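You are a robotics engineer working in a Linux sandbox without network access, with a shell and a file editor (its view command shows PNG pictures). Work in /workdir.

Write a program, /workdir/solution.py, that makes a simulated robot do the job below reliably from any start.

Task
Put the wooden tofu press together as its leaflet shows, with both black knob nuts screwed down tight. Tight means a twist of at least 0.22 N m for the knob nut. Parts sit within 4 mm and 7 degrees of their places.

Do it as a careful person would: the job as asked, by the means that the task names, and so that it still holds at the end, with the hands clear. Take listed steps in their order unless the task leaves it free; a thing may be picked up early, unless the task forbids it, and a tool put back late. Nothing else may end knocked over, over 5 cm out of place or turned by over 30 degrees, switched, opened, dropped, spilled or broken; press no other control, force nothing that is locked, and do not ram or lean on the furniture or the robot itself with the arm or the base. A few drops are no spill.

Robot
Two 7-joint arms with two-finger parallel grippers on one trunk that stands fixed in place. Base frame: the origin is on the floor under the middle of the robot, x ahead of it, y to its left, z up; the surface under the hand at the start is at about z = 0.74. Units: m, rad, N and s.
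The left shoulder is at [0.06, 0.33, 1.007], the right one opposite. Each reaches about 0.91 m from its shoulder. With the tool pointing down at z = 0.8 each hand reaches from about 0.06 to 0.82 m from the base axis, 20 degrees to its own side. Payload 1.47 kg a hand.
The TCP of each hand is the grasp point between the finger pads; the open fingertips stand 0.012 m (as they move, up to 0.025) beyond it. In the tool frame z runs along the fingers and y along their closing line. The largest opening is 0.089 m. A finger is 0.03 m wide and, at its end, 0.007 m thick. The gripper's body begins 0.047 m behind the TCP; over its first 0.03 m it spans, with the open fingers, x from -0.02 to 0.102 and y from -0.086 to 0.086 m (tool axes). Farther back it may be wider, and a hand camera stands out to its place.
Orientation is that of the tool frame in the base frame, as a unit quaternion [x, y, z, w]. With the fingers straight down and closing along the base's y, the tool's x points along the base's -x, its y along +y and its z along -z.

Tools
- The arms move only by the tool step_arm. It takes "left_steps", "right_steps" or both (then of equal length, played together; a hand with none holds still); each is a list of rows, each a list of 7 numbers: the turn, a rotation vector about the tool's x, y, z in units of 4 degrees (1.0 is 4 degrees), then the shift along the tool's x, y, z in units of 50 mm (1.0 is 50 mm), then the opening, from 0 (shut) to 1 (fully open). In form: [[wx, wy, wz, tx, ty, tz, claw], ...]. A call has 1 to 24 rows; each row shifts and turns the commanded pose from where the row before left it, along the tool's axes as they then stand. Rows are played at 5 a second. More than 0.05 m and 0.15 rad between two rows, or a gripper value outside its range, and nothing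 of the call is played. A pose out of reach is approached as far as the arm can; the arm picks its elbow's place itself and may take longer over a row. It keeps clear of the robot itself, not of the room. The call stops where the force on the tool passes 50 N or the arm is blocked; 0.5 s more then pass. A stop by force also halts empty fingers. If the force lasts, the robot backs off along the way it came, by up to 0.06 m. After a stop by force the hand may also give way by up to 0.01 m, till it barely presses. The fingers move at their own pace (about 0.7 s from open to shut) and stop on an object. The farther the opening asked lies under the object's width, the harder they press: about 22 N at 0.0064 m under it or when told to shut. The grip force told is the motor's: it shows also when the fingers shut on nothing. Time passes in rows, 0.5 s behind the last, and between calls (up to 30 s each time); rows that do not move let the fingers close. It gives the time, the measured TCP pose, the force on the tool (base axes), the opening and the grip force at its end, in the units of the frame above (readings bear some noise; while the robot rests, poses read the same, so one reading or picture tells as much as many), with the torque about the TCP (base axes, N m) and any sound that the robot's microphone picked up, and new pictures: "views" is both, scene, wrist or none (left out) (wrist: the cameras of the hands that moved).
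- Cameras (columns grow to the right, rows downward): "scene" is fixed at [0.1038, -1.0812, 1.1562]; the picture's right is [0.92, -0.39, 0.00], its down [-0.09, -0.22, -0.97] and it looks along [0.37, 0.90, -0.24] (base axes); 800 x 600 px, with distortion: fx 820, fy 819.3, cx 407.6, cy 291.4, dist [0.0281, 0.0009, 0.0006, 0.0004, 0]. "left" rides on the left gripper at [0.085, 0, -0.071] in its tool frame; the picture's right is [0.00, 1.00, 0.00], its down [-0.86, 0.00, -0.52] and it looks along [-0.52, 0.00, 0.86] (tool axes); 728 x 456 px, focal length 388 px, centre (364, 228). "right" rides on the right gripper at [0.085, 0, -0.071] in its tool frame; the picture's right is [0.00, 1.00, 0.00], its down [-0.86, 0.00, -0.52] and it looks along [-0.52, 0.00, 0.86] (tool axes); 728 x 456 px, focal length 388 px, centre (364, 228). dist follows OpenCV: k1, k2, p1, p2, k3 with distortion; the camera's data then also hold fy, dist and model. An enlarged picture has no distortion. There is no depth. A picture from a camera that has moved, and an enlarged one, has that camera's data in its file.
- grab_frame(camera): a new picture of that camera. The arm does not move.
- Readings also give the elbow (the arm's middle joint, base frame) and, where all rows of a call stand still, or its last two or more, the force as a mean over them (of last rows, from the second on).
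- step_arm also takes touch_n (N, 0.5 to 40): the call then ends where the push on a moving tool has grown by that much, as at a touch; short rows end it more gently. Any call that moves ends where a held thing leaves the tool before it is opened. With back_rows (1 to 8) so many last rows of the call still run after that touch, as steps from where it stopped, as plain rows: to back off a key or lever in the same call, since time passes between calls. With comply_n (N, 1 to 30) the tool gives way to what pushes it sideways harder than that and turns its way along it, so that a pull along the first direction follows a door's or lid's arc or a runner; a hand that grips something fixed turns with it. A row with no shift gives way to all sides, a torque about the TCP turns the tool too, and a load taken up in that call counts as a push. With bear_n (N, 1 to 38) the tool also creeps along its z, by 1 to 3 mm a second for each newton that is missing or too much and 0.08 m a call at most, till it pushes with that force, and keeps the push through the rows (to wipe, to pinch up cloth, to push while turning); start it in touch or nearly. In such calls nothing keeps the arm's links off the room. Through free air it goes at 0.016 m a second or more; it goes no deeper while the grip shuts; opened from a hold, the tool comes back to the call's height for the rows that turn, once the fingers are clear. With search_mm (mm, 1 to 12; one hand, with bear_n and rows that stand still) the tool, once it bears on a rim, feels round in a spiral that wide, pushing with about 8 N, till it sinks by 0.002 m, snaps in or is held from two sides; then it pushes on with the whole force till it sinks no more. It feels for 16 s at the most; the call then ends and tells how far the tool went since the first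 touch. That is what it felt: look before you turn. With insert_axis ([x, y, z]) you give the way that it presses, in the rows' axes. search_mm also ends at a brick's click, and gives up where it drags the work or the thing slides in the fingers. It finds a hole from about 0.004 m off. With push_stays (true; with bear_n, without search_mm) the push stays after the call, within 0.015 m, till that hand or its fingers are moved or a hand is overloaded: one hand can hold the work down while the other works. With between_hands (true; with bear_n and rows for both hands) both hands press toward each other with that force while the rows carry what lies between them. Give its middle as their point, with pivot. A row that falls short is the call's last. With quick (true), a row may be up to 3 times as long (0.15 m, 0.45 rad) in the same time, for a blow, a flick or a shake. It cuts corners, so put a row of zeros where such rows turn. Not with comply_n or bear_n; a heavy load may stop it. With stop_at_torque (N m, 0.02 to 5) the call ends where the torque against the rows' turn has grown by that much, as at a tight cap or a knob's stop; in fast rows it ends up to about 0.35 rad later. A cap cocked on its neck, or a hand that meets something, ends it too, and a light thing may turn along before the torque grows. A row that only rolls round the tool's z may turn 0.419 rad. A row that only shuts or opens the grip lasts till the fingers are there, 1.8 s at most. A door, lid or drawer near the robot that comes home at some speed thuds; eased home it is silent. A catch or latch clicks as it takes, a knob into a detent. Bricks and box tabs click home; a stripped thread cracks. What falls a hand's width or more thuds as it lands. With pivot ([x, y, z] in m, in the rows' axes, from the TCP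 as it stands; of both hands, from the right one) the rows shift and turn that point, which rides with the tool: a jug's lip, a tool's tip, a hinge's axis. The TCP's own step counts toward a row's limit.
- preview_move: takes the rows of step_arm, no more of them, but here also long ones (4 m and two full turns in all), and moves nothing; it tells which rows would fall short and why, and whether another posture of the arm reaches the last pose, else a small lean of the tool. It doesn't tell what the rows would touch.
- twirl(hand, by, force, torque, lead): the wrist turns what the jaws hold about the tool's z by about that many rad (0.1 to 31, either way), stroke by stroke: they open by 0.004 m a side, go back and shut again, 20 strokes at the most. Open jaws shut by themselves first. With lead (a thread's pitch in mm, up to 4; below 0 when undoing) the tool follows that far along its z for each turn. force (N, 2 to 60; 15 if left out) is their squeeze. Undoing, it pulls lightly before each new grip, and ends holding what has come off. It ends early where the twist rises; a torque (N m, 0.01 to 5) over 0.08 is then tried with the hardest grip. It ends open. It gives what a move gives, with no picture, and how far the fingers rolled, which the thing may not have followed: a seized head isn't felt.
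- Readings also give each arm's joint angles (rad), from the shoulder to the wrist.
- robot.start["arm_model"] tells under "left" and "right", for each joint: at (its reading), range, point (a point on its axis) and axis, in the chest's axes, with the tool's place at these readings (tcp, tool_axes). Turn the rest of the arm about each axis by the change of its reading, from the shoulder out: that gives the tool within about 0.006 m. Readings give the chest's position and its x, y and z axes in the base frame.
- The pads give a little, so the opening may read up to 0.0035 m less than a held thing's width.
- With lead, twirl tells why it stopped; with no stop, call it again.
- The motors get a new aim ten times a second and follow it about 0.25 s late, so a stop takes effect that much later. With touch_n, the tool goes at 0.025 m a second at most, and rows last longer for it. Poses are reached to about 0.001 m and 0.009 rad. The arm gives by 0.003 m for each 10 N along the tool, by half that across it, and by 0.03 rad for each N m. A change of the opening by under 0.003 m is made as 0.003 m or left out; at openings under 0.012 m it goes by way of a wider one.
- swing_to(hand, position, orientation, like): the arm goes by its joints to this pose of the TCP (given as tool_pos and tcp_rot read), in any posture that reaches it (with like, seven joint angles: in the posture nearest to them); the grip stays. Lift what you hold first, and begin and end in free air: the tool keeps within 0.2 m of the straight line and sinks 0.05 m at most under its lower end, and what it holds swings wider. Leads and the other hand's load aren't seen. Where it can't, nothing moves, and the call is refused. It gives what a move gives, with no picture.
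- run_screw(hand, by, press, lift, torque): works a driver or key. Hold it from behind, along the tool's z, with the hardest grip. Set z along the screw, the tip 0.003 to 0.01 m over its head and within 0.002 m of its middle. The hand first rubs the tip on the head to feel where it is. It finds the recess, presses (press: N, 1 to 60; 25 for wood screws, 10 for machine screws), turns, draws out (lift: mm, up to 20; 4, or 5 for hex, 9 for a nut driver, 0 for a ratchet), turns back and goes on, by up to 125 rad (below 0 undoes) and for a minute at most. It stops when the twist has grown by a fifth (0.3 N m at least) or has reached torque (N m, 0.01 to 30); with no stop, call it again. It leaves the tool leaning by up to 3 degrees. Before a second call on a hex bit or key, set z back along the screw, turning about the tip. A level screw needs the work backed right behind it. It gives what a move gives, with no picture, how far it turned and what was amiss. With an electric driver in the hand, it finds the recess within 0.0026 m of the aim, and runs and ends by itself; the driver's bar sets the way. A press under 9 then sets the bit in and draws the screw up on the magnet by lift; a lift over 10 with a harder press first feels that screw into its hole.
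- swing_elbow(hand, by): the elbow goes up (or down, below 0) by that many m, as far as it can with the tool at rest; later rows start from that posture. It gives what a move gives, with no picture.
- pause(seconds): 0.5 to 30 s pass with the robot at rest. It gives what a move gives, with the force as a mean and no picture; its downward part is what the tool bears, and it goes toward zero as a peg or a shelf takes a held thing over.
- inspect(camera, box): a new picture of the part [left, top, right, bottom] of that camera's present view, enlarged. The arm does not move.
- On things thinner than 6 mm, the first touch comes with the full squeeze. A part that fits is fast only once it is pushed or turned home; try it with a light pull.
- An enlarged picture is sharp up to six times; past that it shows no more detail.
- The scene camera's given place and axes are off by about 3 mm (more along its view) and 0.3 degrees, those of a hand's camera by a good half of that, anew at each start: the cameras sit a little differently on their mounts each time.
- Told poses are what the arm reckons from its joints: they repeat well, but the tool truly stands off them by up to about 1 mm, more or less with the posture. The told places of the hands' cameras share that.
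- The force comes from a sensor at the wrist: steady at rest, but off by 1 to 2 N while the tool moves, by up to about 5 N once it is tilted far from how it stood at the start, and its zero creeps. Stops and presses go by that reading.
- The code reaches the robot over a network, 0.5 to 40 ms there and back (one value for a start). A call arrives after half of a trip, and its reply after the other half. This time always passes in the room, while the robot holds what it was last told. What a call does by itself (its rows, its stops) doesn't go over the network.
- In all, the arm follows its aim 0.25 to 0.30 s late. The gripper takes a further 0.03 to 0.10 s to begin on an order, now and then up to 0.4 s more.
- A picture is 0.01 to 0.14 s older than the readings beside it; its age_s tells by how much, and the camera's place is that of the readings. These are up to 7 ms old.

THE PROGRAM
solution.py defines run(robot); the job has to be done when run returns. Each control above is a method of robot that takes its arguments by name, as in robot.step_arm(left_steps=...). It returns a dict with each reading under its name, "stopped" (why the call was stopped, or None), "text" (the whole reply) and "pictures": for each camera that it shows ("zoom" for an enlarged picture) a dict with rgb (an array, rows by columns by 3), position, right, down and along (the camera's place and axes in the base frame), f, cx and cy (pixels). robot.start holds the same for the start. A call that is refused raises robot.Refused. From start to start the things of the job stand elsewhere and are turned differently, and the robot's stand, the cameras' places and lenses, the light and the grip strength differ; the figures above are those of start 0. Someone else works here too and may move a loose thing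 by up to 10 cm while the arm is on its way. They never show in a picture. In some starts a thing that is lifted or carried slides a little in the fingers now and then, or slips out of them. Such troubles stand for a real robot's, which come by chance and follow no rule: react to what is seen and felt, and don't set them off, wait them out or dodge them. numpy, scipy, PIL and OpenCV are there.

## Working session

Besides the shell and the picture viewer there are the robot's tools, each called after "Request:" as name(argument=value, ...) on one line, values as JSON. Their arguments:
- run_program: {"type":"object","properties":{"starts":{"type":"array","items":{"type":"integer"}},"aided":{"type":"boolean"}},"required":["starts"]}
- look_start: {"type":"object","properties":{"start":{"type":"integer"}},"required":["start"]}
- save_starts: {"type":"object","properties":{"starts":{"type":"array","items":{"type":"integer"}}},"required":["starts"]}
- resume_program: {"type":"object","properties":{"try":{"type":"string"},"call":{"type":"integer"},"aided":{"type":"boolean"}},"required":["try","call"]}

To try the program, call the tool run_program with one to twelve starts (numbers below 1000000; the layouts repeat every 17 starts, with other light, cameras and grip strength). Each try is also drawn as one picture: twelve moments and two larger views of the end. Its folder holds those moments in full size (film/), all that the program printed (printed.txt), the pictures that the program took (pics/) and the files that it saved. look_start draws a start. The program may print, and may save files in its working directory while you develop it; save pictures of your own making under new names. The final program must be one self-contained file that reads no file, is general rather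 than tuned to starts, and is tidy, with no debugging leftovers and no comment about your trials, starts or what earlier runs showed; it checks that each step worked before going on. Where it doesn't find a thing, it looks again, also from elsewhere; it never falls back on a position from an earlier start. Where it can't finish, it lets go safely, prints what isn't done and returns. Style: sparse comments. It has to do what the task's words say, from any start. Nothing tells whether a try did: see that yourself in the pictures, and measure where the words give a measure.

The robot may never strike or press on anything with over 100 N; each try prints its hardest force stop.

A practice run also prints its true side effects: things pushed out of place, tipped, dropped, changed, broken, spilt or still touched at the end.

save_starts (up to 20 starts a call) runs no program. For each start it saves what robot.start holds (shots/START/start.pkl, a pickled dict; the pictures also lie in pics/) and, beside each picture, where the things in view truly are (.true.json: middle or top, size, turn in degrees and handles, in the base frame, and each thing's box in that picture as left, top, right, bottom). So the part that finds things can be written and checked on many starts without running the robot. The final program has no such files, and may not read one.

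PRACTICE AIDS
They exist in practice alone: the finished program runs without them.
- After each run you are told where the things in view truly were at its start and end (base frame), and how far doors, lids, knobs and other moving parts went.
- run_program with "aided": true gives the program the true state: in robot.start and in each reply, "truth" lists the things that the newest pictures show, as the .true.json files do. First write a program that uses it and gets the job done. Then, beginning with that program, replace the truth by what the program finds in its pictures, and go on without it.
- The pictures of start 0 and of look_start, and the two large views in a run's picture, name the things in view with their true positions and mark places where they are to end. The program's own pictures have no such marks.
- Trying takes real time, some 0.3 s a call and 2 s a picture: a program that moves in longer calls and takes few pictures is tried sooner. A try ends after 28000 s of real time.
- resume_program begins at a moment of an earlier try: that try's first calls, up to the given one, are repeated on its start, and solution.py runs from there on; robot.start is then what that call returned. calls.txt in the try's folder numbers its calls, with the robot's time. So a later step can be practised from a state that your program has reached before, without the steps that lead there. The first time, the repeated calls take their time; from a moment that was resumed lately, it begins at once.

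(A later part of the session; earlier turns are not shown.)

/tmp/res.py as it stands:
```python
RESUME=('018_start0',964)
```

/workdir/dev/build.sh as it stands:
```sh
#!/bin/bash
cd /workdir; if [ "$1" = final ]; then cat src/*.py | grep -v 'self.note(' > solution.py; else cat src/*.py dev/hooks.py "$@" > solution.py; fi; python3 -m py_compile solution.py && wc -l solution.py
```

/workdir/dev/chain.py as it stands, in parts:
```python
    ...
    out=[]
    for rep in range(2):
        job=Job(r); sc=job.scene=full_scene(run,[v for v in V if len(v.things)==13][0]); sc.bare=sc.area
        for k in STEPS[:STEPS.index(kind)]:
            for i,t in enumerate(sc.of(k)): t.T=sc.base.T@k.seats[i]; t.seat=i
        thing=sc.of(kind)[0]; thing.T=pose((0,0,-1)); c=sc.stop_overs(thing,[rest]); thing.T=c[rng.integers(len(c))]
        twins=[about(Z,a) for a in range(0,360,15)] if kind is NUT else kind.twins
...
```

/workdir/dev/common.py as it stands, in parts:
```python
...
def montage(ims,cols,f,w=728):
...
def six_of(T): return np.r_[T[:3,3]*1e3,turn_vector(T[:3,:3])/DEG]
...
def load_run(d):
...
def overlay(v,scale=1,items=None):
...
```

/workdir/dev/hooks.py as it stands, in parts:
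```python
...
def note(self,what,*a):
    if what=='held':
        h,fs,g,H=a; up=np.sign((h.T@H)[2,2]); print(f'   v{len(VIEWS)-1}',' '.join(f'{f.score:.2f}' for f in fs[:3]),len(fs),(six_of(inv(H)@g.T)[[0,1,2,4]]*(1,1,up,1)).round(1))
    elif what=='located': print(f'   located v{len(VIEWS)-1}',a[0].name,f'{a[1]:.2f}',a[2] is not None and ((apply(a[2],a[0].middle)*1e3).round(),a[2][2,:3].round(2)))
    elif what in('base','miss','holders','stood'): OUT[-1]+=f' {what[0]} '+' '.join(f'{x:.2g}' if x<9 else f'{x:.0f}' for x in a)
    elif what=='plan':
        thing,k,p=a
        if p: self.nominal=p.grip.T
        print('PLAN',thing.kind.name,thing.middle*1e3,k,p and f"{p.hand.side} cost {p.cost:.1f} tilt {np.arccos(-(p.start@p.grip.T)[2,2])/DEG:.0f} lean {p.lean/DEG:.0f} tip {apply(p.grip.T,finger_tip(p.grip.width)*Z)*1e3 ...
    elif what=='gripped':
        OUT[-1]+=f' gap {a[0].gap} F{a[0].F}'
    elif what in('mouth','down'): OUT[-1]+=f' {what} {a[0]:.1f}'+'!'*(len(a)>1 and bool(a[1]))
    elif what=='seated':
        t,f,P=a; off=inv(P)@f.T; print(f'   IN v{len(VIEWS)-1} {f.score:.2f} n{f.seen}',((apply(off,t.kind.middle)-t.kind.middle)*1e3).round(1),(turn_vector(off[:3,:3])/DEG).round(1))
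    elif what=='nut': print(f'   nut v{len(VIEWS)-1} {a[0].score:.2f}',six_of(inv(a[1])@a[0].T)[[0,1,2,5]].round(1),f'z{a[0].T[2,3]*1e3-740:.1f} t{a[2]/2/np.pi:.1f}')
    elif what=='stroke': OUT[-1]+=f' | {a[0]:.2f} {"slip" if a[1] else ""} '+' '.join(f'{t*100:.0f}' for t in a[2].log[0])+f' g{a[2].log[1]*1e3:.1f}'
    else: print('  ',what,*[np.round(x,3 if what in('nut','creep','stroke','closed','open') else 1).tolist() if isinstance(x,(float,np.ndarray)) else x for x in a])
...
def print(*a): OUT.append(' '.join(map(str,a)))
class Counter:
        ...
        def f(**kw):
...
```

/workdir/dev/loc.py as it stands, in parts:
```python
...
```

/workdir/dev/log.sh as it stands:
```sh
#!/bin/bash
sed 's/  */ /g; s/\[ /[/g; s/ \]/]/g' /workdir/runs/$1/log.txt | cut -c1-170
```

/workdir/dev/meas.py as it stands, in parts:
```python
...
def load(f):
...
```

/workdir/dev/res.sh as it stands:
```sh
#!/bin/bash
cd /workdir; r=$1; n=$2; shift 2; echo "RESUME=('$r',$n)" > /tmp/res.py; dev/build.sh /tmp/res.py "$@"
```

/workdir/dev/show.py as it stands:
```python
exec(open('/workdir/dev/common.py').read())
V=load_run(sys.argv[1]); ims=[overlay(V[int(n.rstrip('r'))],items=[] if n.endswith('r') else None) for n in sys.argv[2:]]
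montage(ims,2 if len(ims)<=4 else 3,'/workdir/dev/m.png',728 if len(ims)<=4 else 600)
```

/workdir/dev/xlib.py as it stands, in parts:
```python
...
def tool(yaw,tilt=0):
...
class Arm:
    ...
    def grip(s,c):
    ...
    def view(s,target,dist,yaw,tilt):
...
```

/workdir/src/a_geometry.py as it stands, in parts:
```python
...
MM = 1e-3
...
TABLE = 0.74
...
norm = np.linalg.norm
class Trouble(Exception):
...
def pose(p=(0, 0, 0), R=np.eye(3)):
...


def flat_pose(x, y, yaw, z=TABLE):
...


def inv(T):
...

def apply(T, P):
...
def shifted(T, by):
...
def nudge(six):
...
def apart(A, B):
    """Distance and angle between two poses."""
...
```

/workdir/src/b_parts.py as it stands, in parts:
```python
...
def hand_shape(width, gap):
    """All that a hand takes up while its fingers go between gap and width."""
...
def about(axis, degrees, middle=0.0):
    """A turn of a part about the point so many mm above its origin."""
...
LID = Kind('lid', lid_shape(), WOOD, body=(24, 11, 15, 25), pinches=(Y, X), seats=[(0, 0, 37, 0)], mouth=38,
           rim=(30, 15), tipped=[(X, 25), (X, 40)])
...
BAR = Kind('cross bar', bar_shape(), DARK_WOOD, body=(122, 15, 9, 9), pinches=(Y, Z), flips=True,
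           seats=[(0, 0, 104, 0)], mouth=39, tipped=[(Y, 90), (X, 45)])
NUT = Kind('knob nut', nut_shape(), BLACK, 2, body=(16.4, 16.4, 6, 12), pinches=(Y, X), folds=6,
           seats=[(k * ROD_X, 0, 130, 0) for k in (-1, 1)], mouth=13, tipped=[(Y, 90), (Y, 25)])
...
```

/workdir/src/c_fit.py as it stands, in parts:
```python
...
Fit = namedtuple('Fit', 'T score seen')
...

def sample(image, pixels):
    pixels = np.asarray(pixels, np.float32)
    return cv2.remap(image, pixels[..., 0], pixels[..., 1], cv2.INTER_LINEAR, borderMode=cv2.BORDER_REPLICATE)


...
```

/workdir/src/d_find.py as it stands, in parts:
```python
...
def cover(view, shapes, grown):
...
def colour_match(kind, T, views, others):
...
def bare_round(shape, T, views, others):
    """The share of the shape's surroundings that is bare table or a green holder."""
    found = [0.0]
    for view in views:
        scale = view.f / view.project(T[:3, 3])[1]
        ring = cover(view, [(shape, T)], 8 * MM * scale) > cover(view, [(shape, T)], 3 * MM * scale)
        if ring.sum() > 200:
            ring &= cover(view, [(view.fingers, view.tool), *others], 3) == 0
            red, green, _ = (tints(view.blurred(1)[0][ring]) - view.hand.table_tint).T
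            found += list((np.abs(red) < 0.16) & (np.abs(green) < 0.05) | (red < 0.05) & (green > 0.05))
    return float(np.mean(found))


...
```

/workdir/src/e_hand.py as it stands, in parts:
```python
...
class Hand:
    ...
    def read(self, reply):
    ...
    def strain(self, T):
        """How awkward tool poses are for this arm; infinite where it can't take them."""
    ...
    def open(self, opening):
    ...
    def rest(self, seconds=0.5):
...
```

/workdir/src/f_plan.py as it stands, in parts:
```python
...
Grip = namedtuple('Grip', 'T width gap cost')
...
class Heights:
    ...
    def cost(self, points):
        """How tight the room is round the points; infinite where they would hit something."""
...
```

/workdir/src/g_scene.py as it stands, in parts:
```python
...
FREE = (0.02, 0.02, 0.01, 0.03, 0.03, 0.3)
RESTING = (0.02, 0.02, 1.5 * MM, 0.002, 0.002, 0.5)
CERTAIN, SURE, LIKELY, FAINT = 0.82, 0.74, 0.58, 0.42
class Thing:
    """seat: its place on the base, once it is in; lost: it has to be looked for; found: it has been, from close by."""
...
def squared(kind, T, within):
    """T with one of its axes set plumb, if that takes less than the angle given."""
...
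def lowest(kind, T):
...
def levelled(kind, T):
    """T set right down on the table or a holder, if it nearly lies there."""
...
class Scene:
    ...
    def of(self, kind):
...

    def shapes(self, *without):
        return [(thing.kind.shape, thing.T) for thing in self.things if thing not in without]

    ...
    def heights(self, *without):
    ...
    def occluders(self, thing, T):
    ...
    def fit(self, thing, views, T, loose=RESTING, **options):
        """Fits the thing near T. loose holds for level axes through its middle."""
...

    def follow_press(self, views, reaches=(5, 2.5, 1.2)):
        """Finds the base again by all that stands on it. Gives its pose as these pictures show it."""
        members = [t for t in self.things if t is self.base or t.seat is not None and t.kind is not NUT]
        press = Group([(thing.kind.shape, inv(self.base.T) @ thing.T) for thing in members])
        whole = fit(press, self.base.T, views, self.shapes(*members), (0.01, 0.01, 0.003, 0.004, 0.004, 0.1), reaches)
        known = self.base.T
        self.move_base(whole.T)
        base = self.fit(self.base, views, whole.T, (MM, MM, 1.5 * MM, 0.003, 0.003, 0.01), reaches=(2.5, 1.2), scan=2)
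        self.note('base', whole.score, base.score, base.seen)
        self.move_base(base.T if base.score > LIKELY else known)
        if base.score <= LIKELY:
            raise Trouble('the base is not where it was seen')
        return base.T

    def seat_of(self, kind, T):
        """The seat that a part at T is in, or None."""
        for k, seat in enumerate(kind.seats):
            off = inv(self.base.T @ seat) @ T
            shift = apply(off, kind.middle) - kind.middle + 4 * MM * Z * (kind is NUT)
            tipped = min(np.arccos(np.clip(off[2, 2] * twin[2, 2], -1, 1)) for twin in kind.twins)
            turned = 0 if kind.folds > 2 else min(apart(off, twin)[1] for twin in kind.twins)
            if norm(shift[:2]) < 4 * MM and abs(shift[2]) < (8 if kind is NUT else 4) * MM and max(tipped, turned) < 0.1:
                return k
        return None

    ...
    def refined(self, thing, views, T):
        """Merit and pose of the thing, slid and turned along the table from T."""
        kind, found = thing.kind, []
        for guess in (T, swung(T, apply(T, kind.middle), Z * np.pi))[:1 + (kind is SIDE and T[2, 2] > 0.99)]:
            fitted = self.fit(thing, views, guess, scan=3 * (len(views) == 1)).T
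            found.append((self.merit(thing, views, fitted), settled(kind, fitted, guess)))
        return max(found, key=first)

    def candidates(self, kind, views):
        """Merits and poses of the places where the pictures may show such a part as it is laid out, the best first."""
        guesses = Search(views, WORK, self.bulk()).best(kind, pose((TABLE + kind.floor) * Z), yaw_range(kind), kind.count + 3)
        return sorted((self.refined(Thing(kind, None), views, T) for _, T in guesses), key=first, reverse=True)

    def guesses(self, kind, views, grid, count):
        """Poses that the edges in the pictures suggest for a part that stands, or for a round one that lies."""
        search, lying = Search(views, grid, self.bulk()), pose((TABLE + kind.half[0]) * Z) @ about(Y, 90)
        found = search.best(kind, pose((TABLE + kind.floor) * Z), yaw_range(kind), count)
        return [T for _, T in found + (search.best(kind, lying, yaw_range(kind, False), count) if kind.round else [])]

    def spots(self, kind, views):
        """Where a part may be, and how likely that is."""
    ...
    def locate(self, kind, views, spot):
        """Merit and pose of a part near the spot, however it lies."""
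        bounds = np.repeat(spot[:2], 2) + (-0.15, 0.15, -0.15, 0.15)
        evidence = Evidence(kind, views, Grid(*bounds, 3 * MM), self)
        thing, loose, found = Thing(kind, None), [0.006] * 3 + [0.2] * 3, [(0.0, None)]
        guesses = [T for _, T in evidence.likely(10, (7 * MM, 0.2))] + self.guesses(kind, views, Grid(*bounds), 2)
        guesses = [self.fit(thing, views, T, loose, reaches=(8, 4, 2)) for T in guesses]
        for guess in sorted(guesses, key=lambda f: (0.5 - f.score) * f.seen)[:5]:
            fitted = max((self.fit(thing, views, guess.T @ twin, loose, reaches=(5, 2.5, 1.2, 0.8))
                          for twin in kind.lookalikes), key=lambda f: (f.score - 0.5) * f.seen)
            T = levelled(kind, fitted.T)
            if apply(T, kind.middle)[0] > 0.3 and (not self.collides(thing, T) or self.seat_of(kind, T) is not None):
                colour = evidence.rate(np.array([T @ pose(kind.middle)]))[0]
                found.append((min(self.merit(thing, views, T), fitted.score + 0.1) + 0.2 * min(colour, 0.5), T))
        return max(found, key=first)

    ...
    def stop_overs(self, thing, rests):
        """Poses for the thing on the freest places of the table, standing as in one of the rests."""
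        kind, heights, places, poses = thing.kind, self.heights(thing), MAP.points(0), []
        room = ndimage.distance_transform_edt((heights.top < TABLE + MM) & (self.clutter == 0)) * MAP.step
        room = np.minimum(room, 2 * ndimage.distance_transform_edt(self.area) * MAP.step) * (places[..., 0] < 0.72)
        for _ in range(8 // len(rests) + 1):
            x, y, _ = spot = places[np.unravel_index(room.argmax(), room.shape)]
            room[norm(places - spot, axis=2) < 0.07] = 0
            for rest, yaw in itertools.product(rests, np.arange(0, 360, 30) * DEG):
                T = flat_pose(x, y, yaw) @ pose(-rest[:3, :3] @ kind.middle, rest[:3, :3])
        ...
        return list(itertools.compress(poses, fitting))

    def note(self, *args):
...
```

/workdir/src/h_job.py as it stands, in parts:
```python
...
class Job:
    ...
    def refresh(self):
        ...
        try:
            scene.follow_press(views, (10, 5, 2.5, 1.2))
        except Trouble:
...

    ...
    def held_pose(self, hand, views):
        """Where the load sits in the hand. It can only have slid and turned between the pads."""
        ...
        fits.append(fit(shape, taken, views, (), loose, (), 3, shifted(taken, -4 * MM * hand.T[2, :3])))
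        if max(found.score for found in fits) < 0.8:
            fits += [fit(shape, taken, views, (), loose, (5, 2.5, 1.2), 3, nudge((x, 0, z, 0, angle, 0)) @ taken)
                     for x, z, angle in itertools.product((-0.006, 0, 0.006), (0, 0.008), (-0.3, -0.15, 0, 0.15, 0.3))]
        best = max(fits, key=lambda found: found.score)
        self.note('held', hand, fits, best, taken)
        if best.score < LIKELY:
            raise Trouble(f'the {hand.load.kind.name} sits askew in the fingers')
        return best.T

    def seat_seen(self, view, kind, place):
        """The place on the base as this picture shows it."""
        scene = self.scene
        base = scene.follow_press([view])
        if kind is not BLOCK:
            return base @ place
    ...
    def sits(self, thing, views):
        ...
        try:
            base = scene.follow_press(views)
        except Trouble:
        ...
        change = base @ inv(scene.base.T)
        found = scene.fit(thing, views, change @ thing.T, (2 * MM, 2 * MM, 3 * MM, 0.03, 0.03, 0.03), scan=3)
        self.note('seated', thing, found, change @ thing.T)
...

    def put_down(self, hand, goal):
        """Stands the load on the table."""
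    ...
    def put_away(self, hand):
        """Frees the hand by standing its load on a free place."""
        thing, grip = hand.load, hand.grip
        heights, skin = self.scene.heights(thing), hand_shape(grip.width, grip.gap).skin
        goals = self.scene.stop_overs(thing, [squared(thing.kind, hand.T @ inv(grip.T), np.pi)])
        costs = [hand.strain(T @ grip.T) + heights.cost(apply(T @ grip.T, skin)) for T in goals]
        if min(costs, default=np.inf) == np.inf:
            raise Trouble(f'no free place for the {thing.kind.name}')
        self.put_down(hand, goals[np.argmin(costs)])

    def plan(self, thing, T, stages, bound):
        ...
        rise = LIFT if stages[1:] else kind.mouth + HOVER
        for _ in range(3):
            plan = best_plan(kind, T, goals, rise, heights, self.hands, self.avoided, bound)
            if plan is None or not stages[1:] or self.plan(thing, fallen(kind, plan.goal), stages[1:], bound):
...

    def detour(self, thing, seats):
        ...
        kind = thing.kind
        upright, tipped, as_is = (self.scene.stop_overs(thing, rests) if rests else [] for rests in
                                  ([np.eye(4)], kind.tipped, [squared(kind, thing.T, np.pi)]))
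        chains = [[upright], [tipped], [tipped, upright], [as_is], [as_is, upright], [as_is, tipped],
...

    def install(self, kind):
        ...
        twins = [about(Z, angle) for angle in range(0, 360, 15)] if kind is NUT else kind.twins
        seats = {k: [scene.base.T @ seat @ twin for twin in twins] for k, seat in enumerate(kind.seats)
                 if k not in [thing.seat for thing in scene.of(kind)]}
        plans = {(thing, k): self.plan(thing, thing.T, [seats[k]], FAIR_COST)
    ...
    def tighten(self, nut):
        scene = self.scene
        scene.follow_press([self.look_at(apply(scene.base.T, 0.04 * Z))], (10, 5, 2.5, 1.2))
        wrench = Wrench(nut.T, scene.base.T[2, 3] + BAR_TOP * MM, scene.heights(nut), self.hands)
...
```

```bash
cd /workdir; python3 - <<'E'
s=open('dev/chain.py').read()
s=s.replace("thing.T=pose((0,0,-1)); c=sc.stop_overs(thing,[rest]); thing.T=c[rng.integers(len(c))]","thing.T=drop(sc,thing,rest)")
s=s.replace("rng=np","""def drop(sc,thing,rest):
    H=sc.heights(thing); kind=thing.kind
    while 1:
        p=thing.T[:2,3]+(sc.base.T[:2,3]-thing.T[:2,3])*rng.uniform()+rng.normal(size=2)*.05
        T=flat_pose(*p,rng.uniform(0,7))@pose(-rest[:3,:3]@kind.middle,rest[:3,:3]); T=shifted(T,(TABLE-lowest(kind,T))*Z)
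        if H.cost(apply(T,kind.shape.skin)+.006*Z)<6 and p[0]>.4: return T
rng=np""")
s=s.replace("range(2):\n        job","range(3):\n        job")
open('dev/chain.py','w').write(s)
E
timeout 570 python3 dev/chain.py 032_start4 4 side end lid block sleeve bar nut
```

```text
side  flat [484. 273.] >l c13 t45/45 s-0/-0 w62 up[1,0,0] >r c5 t55/35 s0/0 w12 up[0,0,1] OK 2s
side  flat [750. 362.] >l c12 t35/55 s-0/-0 w62 up[1,0,0] >r c5 t55/35 s0/0 w12 up[0,0,1] OK 1s
side  flat [487. 191.] >r c12 t35/55 s0/0 w62 up[1,0,0] >l c5 t55/35 s0/0 w12 up[0,0,1] OK 1s
side  flat2 [577. 466.] >l c16 t35/55 s-0/-0 w62 up[-1,0,0] >r c6 t50/40 s0/0 w12 up[0,0,1] OK 1s
side  flat2 [474. 256.] >l c11 t35/55 s0/0 w62 up[-1,0,0] >r c6 t50/40 s0/0 w12 up[0,0,1] OK 1s
side  flat2 [723. 297.] NONE 6s
side  down [767. 249.] >l c5 t45/45 s0/0 w12 up[1,0,0] >r c5 t55/35 s0/0 w12 up[0,0,1] OK 1s
side  down [516. 173.] >l c5 t45/45 s-0/0 w12 up[1,0,0] >r c5 t55/35 s0/0 w12 up[0,0,1] OK 1s
side  down [509. 214.] >r c5 t45/45 s0/0 w12 up[-1,0,0] >l c5 t55/35 s0/0 w12 up[0,0,1] OK 1s
side  end [520. 269.] >l c5 t55/35 s0/0 w12 up[0,0,1] OK 0s
side  end [706. 445.] >l c6 t50/40 s0/0 w12 up[0,0,1] OK 0s
side  end [582. 183.] >l c11 t40/50 s0/0 w12 up[0,0,1] OK 1s
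end b flat [534. 167.] >l c16 t35/55 s0/0 w52 up[-1,0,0] >r c8 t55/35 s0/0 w10 up[0,0,1] OK 3s
end b flat [496. 202.] >l c16 t35/55 s0/0 w67 up[0,0,1] >l c4 t25/25 s0/0 w10 up[0,0,-1] OK 3s
end b flat [452. 233.] >l c16 t35/55 s0/0 w67 up[0,0,1] >l c4 t25/25 s0/0 w10 up[0,0,1] OK 3s
end b end [609. 219.] >l c20 t50/40 s0/0 w10 up[0,0,1] OK 4s
end b end [593. 195.] >l c10 t50/40 s-0/0 w10 up[0,0,-1] OK 2s
end b end [551. 172.] >l c10 t55/35 s0/0 w10 up[0,0,1] OK 1s
lid side [561. -59.] >r c10 t36/45 s0/0 w48 up[0,0.6,0.8] >r c2 t10/10 s-0/0 w48 up[0,0,1] OK 1s
lid side [ 593. -280.] >r c12 t21/10 s0/-0 w48 up[0,1,-0] >r c8 t55/35 s-0/0 w48 up[0,0,1] OK 2s
lid side [ 532. -246.] >r c6 t41/40 s0/0 w48 up[0,0.6,0.8] >r c2 t10/10 s-0/0 w48 up[0,0,1] OK 0s
press lying [646. -94.] >r c18 t47/45 s15/0 w38 up[0,0,1] OK 1s
press lying [571.  11.] >l c7 t35/55 s0/0 w38 up[0,0,1] OK 0s
press lying [ 654. -109.] >r c8 t35/55 s0/0 w38 up[0,0,1] OK 0s
sleev lying [761. -97.] >r c3 t15/0 s15/0 w20 up[1,0,0] >r c12 t50/40 s-0/0 w20 up[0,0,1] OK 4s
sleev lying [ 639. -191.] >r c12 t50/40 s0/0 w20 up[0,0,1] OK 1s
sleev lying [ 631. -152.] >r c13 t55/35 s0/0 w20 up[0,0,1] OK 1s
cross side [501.  72.] >r c5 t40/50 s-0/0 w18 up[-1,0,0] >r c6 t40/50 s0/0 w30 up[0,0,-1] OK 1s
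cross side [474.  39.] >r c5 t40/50 s-0/0 w18 up[-1,0,0] >r c6 t40/50 s0/0 w30 up[0,0,-1] OK 1s
cross side [491.  -2.] >r c5 t40/50 s-0/0 w18 up[-1,0,0] >r c6 t40/50 s0/0 w30 up[0,0,-1] OK 1s
knob  down [663. -84.] >r c20 t55/35 s0/0 w33 up[-1,0,0] >r c8 t35/55 s0/0 w33 up[0,0,1] OK 1s
knob  down [ 661. -289.] >r c21 t55/35 s0/0 w33 up[-1,0,0] >r c8 t35/55 s0/0 w33 up[0,0,1] OK 0s
knob  down [608. -97.] >r c20 t55/35 s-0/0 w33 up[-1,0,0] >r c8 t35/55 s0/0 w33 up[0,0,1] OK 0s
knob  side [ 609. -152.] >r c8 t35/55 s0/0 w33 up[0,0,1] OK 0s
knob  side [ 740. -104.] >r c8 t35/55 s0/0 w33 up[0,0,1] OK 0s
knob  side [ 558. -198.] >r c8 t35/55 s0/0 w33 up[0,0,1] OK 0s
knob  slant [ 631. -267.] >r c5 t20/35 s0/0 w33 up[0,0,1] OK 0s
knob  slant [ 568. -278.] >r c4 t20/35 s0/0 w33 up[0,0,1] OK 0s
knob  slant [563. -32.] >l c5 t30/25 s0/0 w33 up[0,0,1] OK 0s
```

```bash
cd /workdir; cat > /tmp/sub.py <<'E'
def sub(f,a,b,n=1):
    s=open(f).read(); assert s.count(a)>=1,(f,a); assert n!=1 or s.count(a)==1,(f,a,s.count(a)); open(f,'w').write(s.replace(a,b))
J='src/h_job.py'; H='src/e_hand.py'; P='src/f_plan.py'; S='src/g_scene.py'; B='src/b_parts.py'; W='src/g_wrench.py'; D='src/d_find.py'; F='src/c_fit.py'; A='src/a_geometry.py'; K='dev/hooks.py'
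E
python3 - <<'E'
exec(open('/tmp/sub.py').read())
sub(B,"tipped=[(Y, 90), (X, 45)])","tipped=[(X, 40), (X, 50)])")
sub(S,'''        whole = fit(press, self.base.T, views, self.shapes(*members), (0.01, 0.01, 0.003, 0.004, 0.004, 0.1), reaches)
        known = self.base.T
''','''        known, whole = self.base.T, Fit(None, -1, 0)
        for x, y in itertools.product((0, -9 * MM, 9 * MM, -18 * MM, 18 * MM), (0, -9 * MM, 9 * MM)):
            if whole.score < SURE:
                found = fit(press, known @ pose((x, y, 0)), views, self.shapes(*members), SLIDING, (5, 2.5, 1.2))
                whole = max(whole, found, key=lambda f: f.score)
''')
sub(S,"    def follow_press(self, views, reaches=(5, 2.5, 1.2)):","    def follow_press(self, views):")
sub(S,"RESTING = (","SLIDING = (0.01, 0.01, 0.003, 0.004, 0.004, 0.1)\nRESTING = (")
sub(J,"scene.follow_press(views, (10, 5, 2.5, 1.2))","scene.follow_press(views)")
sub(J,"0.04 * Z))], (10, 5, 2.5, 1.2))","0.04 * Z))])")
sub(S,"abs(shift[2]) < (8 if kind is NUT else 4) * MM and max(tipped, turned) < 0.1:","abs(shift[2]) < leeway and max(tipped, turned) < 0.1:")
sub(S,'''        """The seat that a part at T is in, or None."""
''','''        """The seat that a part at T is in, or None."""
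        leeway = 8 * MM if kind is NUT else np.clip(kind.mouth / 5, 4 * MM, 7 * MM)
''')
sub(S,'''        return max(found, key=first)

    def find_leaflet''','''        return max(found, key=first)

    def in_seat(self, kind, views, k):
        """How surely the pictures show a part in that seat."""
        thing, twins = Thing(kind, None), [about(Z, angle) for angle in ((0, 20, 40) if kind is NUT else (0,))]
        loose = (2 * MM, 2 * MM, 3 * MM, 0.03, 0.03, 0.1 if kind is NUT else 0.03)
        found = max((self.fit(thing, views, self.base.T @ kind.seats[k] @ twin, loose, scan=3) for twin in twins),
                    key=lambda f: f.score)
        self.note('seated', thing, found, self.base.T @ kind.seats[k])
        if self.seat_of(kind, found.T) != k:
            return 0.0
        return found.score - max(0.5 - colour_match(kind, found.T, views, self.occluders(thing, found.T)), 0)

    def find_leaflet''')
E
grep -n "b 0\.[0-7]" runs/03[0-2]*/log.txt | grep -o " b 0\.[0-9]* 0\.[0-9]* [0-9]*" | awk '$2<0.75' | sort | uniq -c | sort -k3 | head -30
```

```text
      1  b 0.57 0.55 1185
      1  b 0.57 0.59 935
      1  b 0.6 0.61 944
      1  b 0.6 0.62 948
      1  b 0.61 0.58 955
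      1  b 0.61 0.6 1340
      1  b 0.62 0.61 933
      1  b 0.66 0.68 1122
      1  b 0.67 0.56 1657
      1  b 0.67 0.69 1114
      1  b 0.69 0.68 1119
      1  b 0.69 0.71 1131
      1  b 0.7 0.67 1205
      1  b 0.7 0.7 1211
      1  b 0.7 0.72 1363
      1  b 0.7 0.72 971
      1  b 0.7 0.74 653
      1  b 0.7 0.75 654
      1  b 0.7 0.76 659
      1  b 0.71 0.67 964
      1  b 0.71 0.68 962
      1  b 0.71 0.7 1210
      1  b 0.71 0.71 1323
      1  b 0.71 0.71 949
      1  b 0.72 0.67 1172
      1  b 0.72 0.72 1367
      1  b 0.72 0.72 1381
      1  b 0.72 0.77 637
      1  b 0.73 0.72 1339
      1  b 0.73 0.74 1252
```

```bash
cd /workdir; python3 - <<'E'
exec(open('/tmp/sub.py').read())
s=open(S).read(); i=s.index('    def in_seat'); j=s.index('    def find_leaflet'); open(S,'w').write(s[:i]+s[j:])
sub(D,'''    """The share of the shape's surroundings that is bare table or a green holder."""''','''    """The share of the shape's surroundings that is bare table, a green holder or one of the others."""''')
sub(D,'''            ring &= cover(view, [(view.fingers, view.tool), *others], 3) == 0
''','''            ring &= cover(view, [(view.fingers, view.tool)], 3) == 0
''')
sub(D,'''            found += list((np.abs(red) < 0.16) & (np.abs(green) < 0.05) | (red < 0.05) & (green > 0.05))
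''','''            bare = (np.abs(red) < 0.16) & (np.abs(green) < 0.05) | (red < 0.05) & (green > 0.05)
            found += list(np.where(cover(view, others, 3)[ring], 0.7, bare))
''')
sub(S,'''        for guess in sorted(guesses, key=lambda f: (0.5 - f.score) * f.seen)[:5]:
            fitted = max((self.fit(thing, views, guess.T @ twin, loose, reaches=(5, 2.5, 1.2, 0.8))
                          for twin in kind.lookalikes), key=lambda f: (f.score - 0.5) * f.seen)
            T = levelled(kind, fitted.T)
''','''        fits = [max((self.fit(thing, views, guess.T @ twin, loose, reaches=(5, 2.5, 1.2, 0.8))
                     for twin in kind.lookalikes), key=weight) for guess in sorted(guesses, key=weight)[-5:]]
        fits += [self.fit(thing, views, self.base.T @ seat, SEATED, scan=3) for seat in self.free_seats(kind).values()
                 if norm(apply(self.base.T, seat[:3, 3])[:2] - spot[:2]) < 0.08]
        for fitted in fits:
            T = levelled(kind, fitted.T)
''')
sub(S,'''    def shapes(self, *without):''','''    def free_seats(self, kind):
        return {k: seat for k, seat in enumerate(kind.seats) if k not in [thing.seat for thing in self.of(kind)]}

    def shapes(self, *without):''')
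sub(S,"RESTING = (","SEATED = (2 * MM, 2 * MM, 3 * MM, 0.03, 0.03, 0.03)\nRESTING = (")
sub(S,'''or self.seat_of(kind, T) is not None):''','''or self.seat_of(kind, T) in self.free_seats(kind)):''')
sub(F,'''def sample(''','''def weight(found):
    """Ranks fits that show more or less of a shape."""
    return (found.score - 0.5) * found.seen


def sample(''')
sub(J,"(2 * MM, 2 * MM, 3 * MM, 0.03, 0.03, 0.03), scan=3)","SEATED, scan=3)")
sub(J,'''for twin in twins] for k, seat in enumerate(kind.seats)
                 if k not in [thing.seat for thing in scene.of(kind)]}''','''for twin in twins] for k, seat in scene.free_seats(kind).items()}''')
sub(J,'''        if max(found.score for found in fits) < 0.8:
            fits += [fit(shape, taken, views, (), loose, (5, 2.5, 1.2), 3, nudge((x, 0, z, 0, angle, 0)) @ taken)
                     for x, z, angle in itertools.product((-0.006, 0, 0.006), (0, 0.008), (-0.3, -0.15, 0, 0.15, 0.3))]
        best = max(fits, key=lambda found: found.score)
        self.note('held', hand, fits, best, taken)
        if best.score < LIKELY:
            raise Trouble(f'the {hand.load.kind.name} sits askew in the fingers')
        return best.T
''','''        best = max(fits, key=lambda found: found.score)
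        if best.score < 0.8:
            slips = itertools.product((-0.009, 0, 0.009), [0], (0, 0.008, 0.016), [0], np.arange(-7, 8) * 0.15, [0])
            rough = sorted((fit(shape, nudge(slip) @ taken, views[:1], (), loose) for slip in slips), key=weight)
            best = max([best] + [fit(shape, found.T, views, (), loose, (2,), 3) for found in rough[-6:]], key=weight)
        self.note('held', hand, fits, best, taken)
        if best.score > LIKELY and np.less(apart(best.T, taken), (0.015, 0.2)).all():
            return best.T
        hand.grip = hand.grip._replace(T=inv(best.T if best.score > LIKELY else taken))
        raise Trouble(f'the {hand.load.kind.name} sits askew in the fingers')
''')
sub(J,'''        thing, grip = hand.load, hand.grip
        heights, skin = self.scene.heights(thing), hand_shape(grip.width, grip.gap).skin
        goals = self.scene.stop_overs(thing, [squared(thing.kind, hand.T @ inv(grip.T), np.pi)])
        costs = [hand.strain(T @ grip.T) + heights.cost(apply(T @ grip.T, skin)) for T in goals]
        if min(costs, default=np.inf) == np.inf:
            raise Trouble(f'no free place for the {thing.kind.name}')
        self.put_down(hand, goals[np.argmin(costs)])
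''','''        thing, grip, kind = hand.load, hand.grip, hand.load.kind
        heights, skin = self.scene.heights(thing), hand_shape(grip.width, grip.gap).skin
        for rests in (kind.twins[:1 + kind.flips], kind.tipped, [squared(kind, hand.T @ inv(grip.T), np.pi)]):
            goals = self.scene.stop_overs(thing, rests)
            costs = [hand.strain(T @ grip.T) + heights.cost(apply(T @ grip.T, skin)) for T in goals]
            if min(costs, default=np.inf) < np.inf:
                return self.put_down(hand, goals[np.argmin(costs)])
        raise Trouble(f'no free place for the {kind.name}')
''')
sub(J,'''(self.scene.stop_overs(thing, rests) if rests else [] for rests in
                                  ([np.eye(4)]''','''(self.scene.stop_overs(thing, rests) for rests in
                                  ([np.eye(4)]''')
sub(S,'''        kind, heights, places, poses = thing.kind''','''        if not rests:
            return []
        kind, heights, places, poses = thing.kind''')
sub(S,"range(8 // len(rests) + 1)","range(9)")
sub(K,"' '.join(f'{f.score:.2f}' for f in fs[:3]),len(fs),","' '.join(f'{f.score:.2f}' for f in fs[:3]+[g]),")
E
cat > dev/x.py <<'E'
exec(open('/workdir/dev/common.py').read())
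V=load_run('032_start4'); Zs=[v for v in V if getattr(v,'of',None) in (36,37)]
class Hd: pass
job=Job.__new__(Job); job.note=lambda w,h,f,b,t: print([round(x.score,2) for x in f],round(b.score,2),b.seen,six_of(b.T@inv(t)))
ims=[]
for n in (36,37):
    v=V[n]; h=Hd(); h.load=Thing(LID,None); h.T=v.tool; h.grip=Grip(v.load[1],0.048,.06,0); t0=time.time()
    try: job.held_pose(h,[v]+[z for z in Zs if z.of==n])
    except Trouble as t: print(t)
    print(time.time()-t0); ims.append(overlay(v,items=[(LID.shape,v.tool@inv(h.grip.T))]))
montage(ims,2,'/workdir/dev/m.png')
E
python3 dev/x.py; python3 dev/loc.py 032_start3 end:67-69 end:79-81; timeout 200 python3 dev/chain.py 032_start4 4 bar
```

```text
[0.22, 0.23, 0.21] 0.55 332 [-14.94  -0.35   2.97  -0.63 -29.03   0.17]
the lid sits askew in the fingers
1.1116607189178467
[0.11, 0.13, 0.1] 0.67 248 [ -4.82  -0.29  20.43  -0.94 -71.87   1.31]
the lid sits askew in the fingers
1.0656826496124268
holders 0.633122274263678
holders 0.8476416491344619
end:67-69 0.78 [613.4 188.  788. ] [0. 0. 1.] 1
end:79-81 0.78 [613.5 187.8 788. ] [0. 0. 1.] 1
cross side [481. -19.] >l c6 t0/40 s-0/-40 w18 up[0,0.8,0.6] >l c2 t0/0 s0/0 w30 up[0,0,1] OK 1s
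cross side [492.  50.] >l c6 t0/40 s-0/-40 w18 up[0,0.8,0.6] >l c2 t0/0 s0/0 w30 up[0,0,1] OK 1s
cross side [483. -36.] >l c6 t0/40 s-0/-40 w18 up[0,0.8,0.6] >l c2 t0/0 s0/0 w30 up[0,0,1] OK 1s
```

View /workdir/dev/m.png

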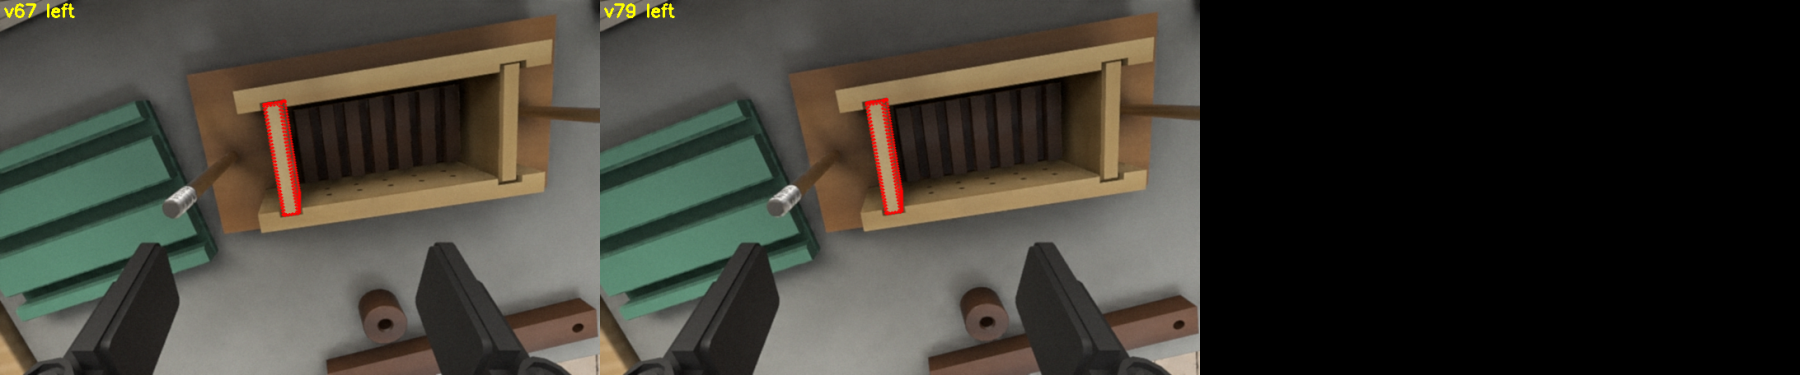

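```bash
cd /workdir; python3 - <<'E'
exec(open('/tmp/sub.py').read())
sub(J,'''itertools.product((-0.009, 0, 0.009), [0], (0, 0.008, 0.016), [0], np.arange(-7, 8) * 0.15, [0])''','''itertools.product(np.arange(-2, 3) * 0.008, [0], np.arange(4) * 0.008, [0], np.arange(-11, 12) * 0.15, [0])''')
E
python3 dev/x.py
```

```text
[0.22, 0.23, 0.21] 0.77 269 [ -8.44  -0.14  22.6   -2.3  -72.22   0.73]
the lid sits askew in the fingers
3.124778985977173
[0.11, 0.13, 0.1] 0.8 271 [ -7.91  -0.02  21.41  -2.3  -70.23   0.37]
the lid sits askew in the fingers
3.033137321472168
```

View /workdir/dev/m.png

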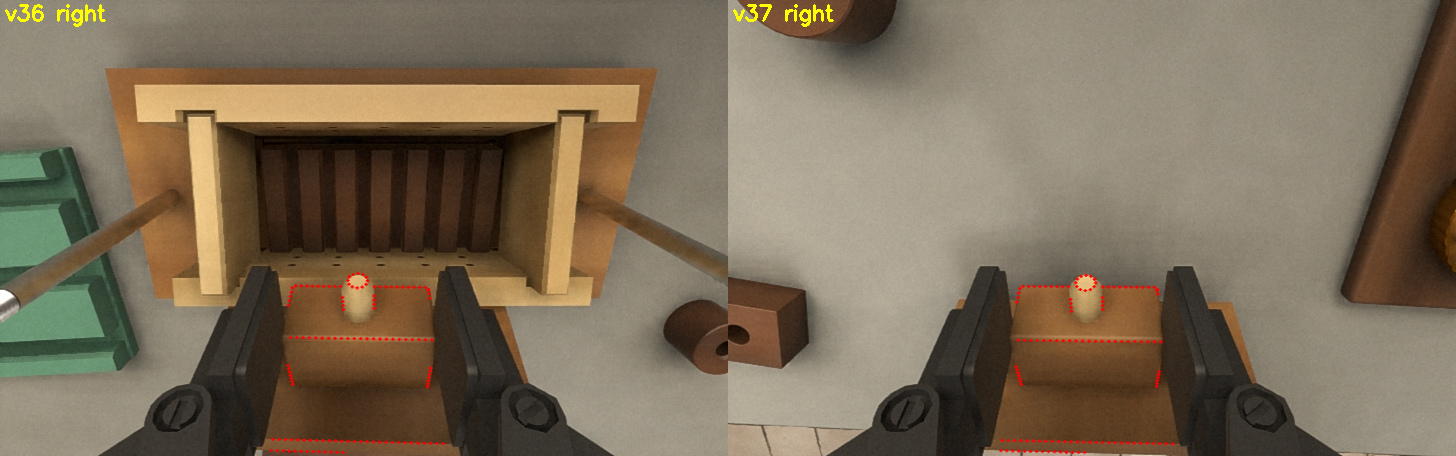

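```bash
cd /workdir; python3 - <<'E'
exec(open('/tmp/sub.py').read())
sub(J,'''        for rests in (kind.twins[:1 + kind.flips], kind.tipped, [squared(kind, hand.T @ inv(grip.T), np.pi)]):
            goals = self.scene.stop_overs(thing, rests)
''','''        for rests in ([np.eye(4)], kind.tipped, [squared(kind, hand.T @ inv(grip.T), np.pi)]):
            goals = self.scene.stop_overs(thing, [rest @ twin for rest in rests for twin in kind.twins[:4]])
''')
E
dev/res.sh 032_start4 238
```

```text
2122 solution.py
```

Request:
resume_program(try="032_start4", call=238)

```text
start 4: the program ran to its end; ended at 1966 s after 828 calls; force stops 0; side effects: none; picture: runs/033_start4/film.png
truly, at the start (base frame, m): tofu press base middle [0.671, 0.068, 0.811], turned -87.0 degrees; ribbed drain board middle [0.803, 0.355, 0.749], turned -62.0 degrees; grooved side board middle [0.602, 0.316, 0.779], turned -83.0 degrees; end board middle [0.561, 0.26, 0.774], turned -83.0 degrees; grooved side board middle [0.649, 0.322, 0.779], turned -83.0 degrees; end board middle [0.548, 0.36, 0.774], turned -83.0 degrees; pressing lid middle [0.508, -0.265, 0.767], turned -177.0 degrees; round pressing block middle [0.59, -0.145, 0.753], turned 90.0 degrees; stop sleeve middle [0.712, -0.179, 0.79], turned 86.0 degrees; stop sleeve middle [0.708, -0.243, 0.79], turned 86.0 degrees; cross bar middle [0.47, 0.012, 0.749], turned -98.0 degrees; knob nut middle [0.644, -0.313, 0.749], turned 162.0 degrees; knob nut middle [0.555, 0.099, 0.749], turned 154.0 degrees; green drying rack middle [0.602, 0.316, 0.751], turned -83.0 degrees; baked mooncake middle [0.527, -0.395, 0.761], turned -100.0 degrees; cooling board middle [0.572, -0.395, 0.745], turned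 -90.0 degrees
truly, at the end (base frame, m): tofu press base middle [0.664, 0.068, 0.811], turned -88.0 degrees; grooved side board middle [0.628, 0.067, 0.785], turned 92.0 degrees; end board middle [0.667, 0.004, 0.79], turned 2.0 degrees; grooved side board middle [0.7, 0.07, 0.785], turned -87.0 degrees; end board middle [0.662, 0.133, 0.79], turned 3.0 degrees; pressing lid middle [0.665, 0.068, 0.804], turned 93.0 degrees; round pressing block middle [0.664, 0.067, 0.831], turned 47.0 degrees; stop sleeve middle [0.659, 0.173, 0.804], turned 174.0 degrees; stop sleeve middle [0.669, -0.037, 0.804], turned 88.0 degrees; cross bar middle [0.664, 0.067, 0.854], turned 93.0 degrees; knob nut middle [0.669, -0.037, 0.872], turned -68.0 degrees; knob nut middle [0.659, 0.173, 0.872], turned -49.0 degrees; silver divider middle [0.567, 0.585, 0.784], turned -90.0 degrees; red gift box left front ear middle [0.452, -0.557, 0.741], turned to -0.0 degrees (shut 90.0, open 0.0); silver divider middle [0.602, 0.585, 0.784], turned -90.0 degrees; red gift box front wall middle [0.451, -0.67, 0.741], turned to 0.0 degrees (shut 90.0, open 0.0)
truly, parts that move: red gift box left front ear turns from 90 (shut) to 0 (open) degrees: -0 at the start, -0 to -0 on the way, -0 at the end; red gift box front wall turns from 90 (shut) to 0 (open) degrees: 0 at the start, 0 to 0 on the way, 0 at the end; red gift box left outer wall turns from 90 (shut) to 0 (open) degrees: -0 at the start, -0 to -0 on the way, -0 at the end; red gift box left inner wall turns from 90 (shut) to 0 (open) degrees: 0 at the start, 0 to 0 on the way, 0 at the end
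Trouble: the lid sits askew in the fingers
Trouble: the knob nut is not where it was seen
Trouble: the knob nut slipped out of the fingers
Trouble: the knob nut slipped out of the fingers
Trace TypeError: can't multiply sequence by non-int of type 'numpy.bool'
```

```bash
cd /workdir; dev/log.sh 033_start4 | sed 's/ b 0\.[0-9]* 0\.[0-9]* [0-9]*//g; s/array(//g' | cut -c1-140
```

```text
@240
PLAN lid [507.66 -265.52 765.] 0 right cost 1.8 tilt 10 lean 0 tip [0. 0. 16.]
 refined v0 lid 0.86 [0.14 0.45 -0.08] gap 0.048 F23.0
 v1 0.38 0.41 0.38 0.90 [-0.1 -3.5 -22.1 0.1]
Trouble: the lid sits askew in the fingers
 v2 0.81 0.80 0.80 0.81 [0.1 -0.1 -0.3 -0.2] s 0.31
 refined v7 sleeve 0.87 [0.98 -0.14 0.]
 doubt sleeve 0.9
 refined v8 sleeve 0.86 [1.06 -0.04 0.]
 doubt sleeve 0.9 h 0.8 h 0.86
@316
PLAN lid [500. -236. 765.] 0 left cost 2.5 tilt 10 lean 0 tip [0. 0. 16.]
 refined v9 lid 0.87 [-0.34 -0. 0.13] gap 0.048 F23.1
 v10 0.74 0.77 0.72 0.77 [-0.6 -1.7 -0.8 0.6] m 14
 v11 0.73 0.73 0.68 0.74 [0. -0.8 0.9 -0.3] m 1.8 m 0.75 mouth 34.5 down 0.9
 IN v13 0.80 n159 [-0.4 -0.1 -1.] [-1.2 1. 0.]
@353
PLAN pressing block [589.07 -145.39 753.] 0 left cost 2.1 tilt 5 lean 0 tip [0. 0. 8.]
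 refined v14 pressing block 0.89 [1.01 0.44 0.] gap 0.0368 F23.3
 v15 0.89 0.90 0.88 0.90 [2.2 -0. -4.4 0.4] m 15
 v16 0.88 0.90 0.89 0.90 [2.2 -0. -4.4 0.4] m 0.56 mouth 10.6 down -1.6
 IN v17 0.86 n145 [-1.3 -0.6 0.7] [-0.1 -0.1 0.]
@381
PLAN sleeve [706.98 -243.72 790.5] 0 right cost 2.9 tilt 10 lean 0 tip [0. 0. 24.]
 refined v18 sleeve 0.84 [0.93 -0.36 0.] gap 0.02 F22.9
 v19 0.82 0.82 0.83 0.83 [0.2 -0.1 -0.9 0.] m 13
 v20 0.84 0.85 0.83 0.85 [0.3 -0.1 -0.7 -0.] m 0.89 mouth 116.5 down -0.7
 IN v21 0.97 n154 [0.4 0.5 -0.7] [-0.1 0.1 0.]
@416
PLAN sleeve [710.65 -179.79 790.5] 1 right cost 4.7 tilt 30 lean 0 tip [-6. 0. 57.]
 refined v22 sleeve 0.72 [-1. -1.12 0.] gap 0.02 F23.0
 v23 0.68 0.69 0.68 0.69 [-0.3 -0. 0.8 0.5] m 13
 v24 0.73 0.73 0.74 0.74 [-0.4 -0. 0.9 0.5] m 0.81 mouth 116.1 down 1.8
 IN v25 0.92 n69 [0.4 -0.2 1.4] [0.1 -0.2 -0.]
@446
PLAN cross bar [468.34 12.34 749.] 0 left cost 2.0 tilt 0 lean 0 tip [46. 0. 10.]
 refined v26 cross bar 0.96 [-0.46 -0.34 -0.44] gap 0.03 F22.5
 v27 0.93 0.93 0.92 0.93 [0.1 -0.3 -1. 0.5] m 13
 v28 0.91 0.90 0.92 0.92 [0.1 -0.3 -1. 0.5] m 1 mouth 35.6 down 5.6
 IN v29 0.93 n160 [0.3 0.7 -9.2] [0. -3.6 -0.1]
 IN v31 0.61 n537 [-1.4 0.4 -6.1] [-2.5 -1.8 -0.]
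@494
PLAN knob nut [554.69 98.67 752.] 1 left cost 3.4 tilt 0 lean 0 tip [0. 0. 8.]
 refined v32 knob nut 0.06 [-0.07 -1.34 10.93]
Trouble: the knob nut is not where it was seen h 0.77 h 0.82
 spots knob nut (0.28, 526.0, 161.0, 753.0) (0.62, 537.0, 161.0, 752.0) (0.25, 525.0, 162.0, 752.0) (0.4, 555.0, 99.0, 760.0)
 located v39 knob nut 0.84 ([538., 160., 752.]), [0., -0., 1.]))
@544
PLAN knob nut [538.48 160.48 752.] 1 left cost 3.1 tilt 0 lean 0 tip [0. 0. 5.]
 refined v40 knob nut 0.78 [1.32 0.29 0.34] gap 0.0328 F23.4
 v41 0.91 0.92 0.91 0.92 [0. 0.2 -0.4 -0.5] m 15
 v42 0.90 0.91 0.91 0.91 [0. 0.2 -0.4 -0.5] m 0.084 mouth 9.3 down 0.5
 IN v43 0.83 n206 [0.6 0.7 0.9] [0.1 0. 0.4]
@577
PLAN knob nut [642.71 -312.47 752.] 0 right cost 4.1 tilt 5 lean 0 tip [0. 0. 8.]
 refined v44 knob nut 0.83 [-1.93 -1.04 -0.59] gap 0.0328 F23.0
Trouble: the knob nut slipped out of the fingers h 0.85 h 0.8
 spots knob nut (0.48, 645.0, -225.0, 795.0) (0.48, 642.0, -238.0, 752.0) (0.4, 555.0, 99.0, 760.0) (0.4, 644.0, -314.0, 760.0)
 located v51 knob nut 0.81 ([641., -240., 752.]), [-0., -0., 1.]))
 located v53 knob nut 0.81 ([641., -240., 752.]), [0., -0., 1.]))
 located v56 knob nut 0.60 ([558., -34., 867.]), [-0.62, -0.01, -0.79]))
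 located v58 knob nut 0.63 ([621., -171., 858.]), [0.76, 0.52, 0.39]))
 located v61 knob nut 0.67 ([641., -241., 753.]), [0.04, 0.05, 1.]))
 located v63 knob nut 0.89 ([641., -240., 746.]), [-0., -0., -1.]))
@712
PLAN knob nut [641.2 -240.23 746.] aside right cost 20.5 tilt 55 lean 0 tip [6. 0. 1.41]
 refined v64 knob nut 0.73 [-0.16 -0.52 -0.18] gap 0.0328 F22.4
 v65 0.81 0.81 0.44 0.81 [0.1 -0.1 0.6 -0.3] s -0.85
@731
PLAN knob nut [520. -186. 756.65] 0 right cost 8.0 tilt 35 lean 0 tip [1.6 0. 12.]
 refined v66 knob nut 0.81 [0. 0.88 -0.] gap 0.0328 F23.2
Trouble: the knob nut slipped out of the fingers h 0.8 h 0.9
 spots knob nut (0.59, 528.0, -222.0, 754.0) (0.64, 529.0, -220.0, 752.0) (0.4, 644.0, -314.0, 760.0) (0.4, 519.0, -186.0, 760.0)
 located v73 knob nut 0.87 ([528., -219., 752.]), [-0., 0., 1.]))
@794
PLAN knob nut [528.41 -219.45 752.] 0 right cost 4.1 tilt 10 lean 0 tip [0. 0. 8.]
 refined v74 knob nut 0.84 [-0.51 -0.25 -0.53] gap 0.0328 F22.8
 v75 0.94 0.94 0.93 0.94 [0.1 -0.1 0.2 -0.1] m 12
 v76 0.93 0.93 0.93 0.93 [0.1 -0.1 0.2 -0.1] m 0.73 mouth 11.7!
 landed 11.6 [-0.6, -0.6, 3.1] [-0.5, -5.0, -0.1] 3.9 down 0.3
 IN v77 0.80 n205 [-0.3 0.5 0.] [-0.3 -0. 0.2]
@824
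 strokes left 0.0 48.6 288.6
 nut v79 0.82 [-1.9 1.2 0.6 -0.3] z130.6 t0.0 | 0.00 0 g32.8
 nut v80 0.91 [1.1 0.3 -0.2 0.2] z129.6 t0.7 | 0.00 0 g32.8
 nut v81 0.92 [0.3 -0.7 -0.1 0.2] z128.7 t1.3 | 0.00 0 g32.8
 nut v82 0.93 [-0.9 0.8 -0. -0.1] z127.8 t2.0 | 0.00 0 g32.8
 nut v83 0.93 [0.4 0.5 0.1 -0.] z127.1 t2.7 | 0.00 0 g32.8
 nut v84 0.89 [-1.1 -0.4 -0.2 -0.1] z126.1 t3.3 | 0.00 0 g32.8
 nut v85 0.92 [-0.9 0.1 0.3 -0.1] z125.5 t4.0 | 0.00 0 g32.8
 nut v86 0.90 [0.4 0.7 -0.2 -0.1] z124.5 t4.7 | 0.00 0 g32.8
 nut v87 0.92 [0.3 -1.2 0.3 0.1] z124.0 t5.3 | 0.00 0 g32.8
 nut v88 0.89 [-0.7 0.6 -0.3 0.] z122.9 t6.0 | 0.34 8 9 17 14 22 27 34 38 g32.8
@938
 strokes right 0.0 439.6 679.6
 nut v90 0.86 [-0.5 -0.6 0.9 60.2] z130.9 t0.0 | 0.00 0 g32.8
 nut v91 0.90 [-1.3 -0.9 -0.4 0.3] z129.7 t0.6 | 0.00 0 g32.8
 nut v92 0.89 [0.1 1.5 0. 0.2] z128.9 t1.3 | 0.00 0 g32.8
 nut v93 0.87 [-0.3 0.4 -0.2 -0.3] z127.8 t2.0 | 0.00 0 g32.8
 nut v94 0.85 [-0.9 -0.7 0.2 0.2] z127.2 t2.6 | 0.00 0 g32.8
 nut v95 0.87 [0.1 0.6 0.2 0.4] z126.6 t3.3 | 0.00 0 g32.8
 nut v96 0.87 [0.7 -0.5 -0. -0.4] z125.7 t4.0 | 0.00 0 g32.8
 nut v97 0.82 [0.3 -0.5 -0.1 0.2] z124.8 t4.6 | 0.00 0 g32.8
 nut v98 0.86 [0.3 1.3 0.2 -0.2] z124.1 t5.3 | 0.00 0 g32.8
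 nut v99 0.86 [0.4 0.4 -0.3 0.1] z123.0 t6.0 | 0.37 0 7 9 10 12 19 20 29 37 39 g32.8
Trace TypeError: can't multiply sequence by non-int of type 'numpy.bool'
all last):
 File "solution.py", line 2115, in run
 try: _run(Counter(robot))
 ~~~~^^^^^^^^^^^^^^^^
 File "solution.py", line 1993, in run
 Job(robot).work()
 ~~~~~~~~~~~~~~~^^
 File "solution.py", line 1978, in work
 self.report()
 ~~~~~~~~~~~^^
 File "solution.py", line 1985, in report
 left += [f'{loose} knob nut to tighten'] * (loose > 0)
 ~~~~~~~~~~~~~~~~~~~~~~~~~~~~~~~~~^~~~~~~~~~~~~
TypeError: can't multiply sequence by non-int of type 'numpy.bool'
```

```bash
cd /workdir; python3 dev/show.py 033_start4 29 30 31 49r 50r 62r
```

```text
(no output)
```

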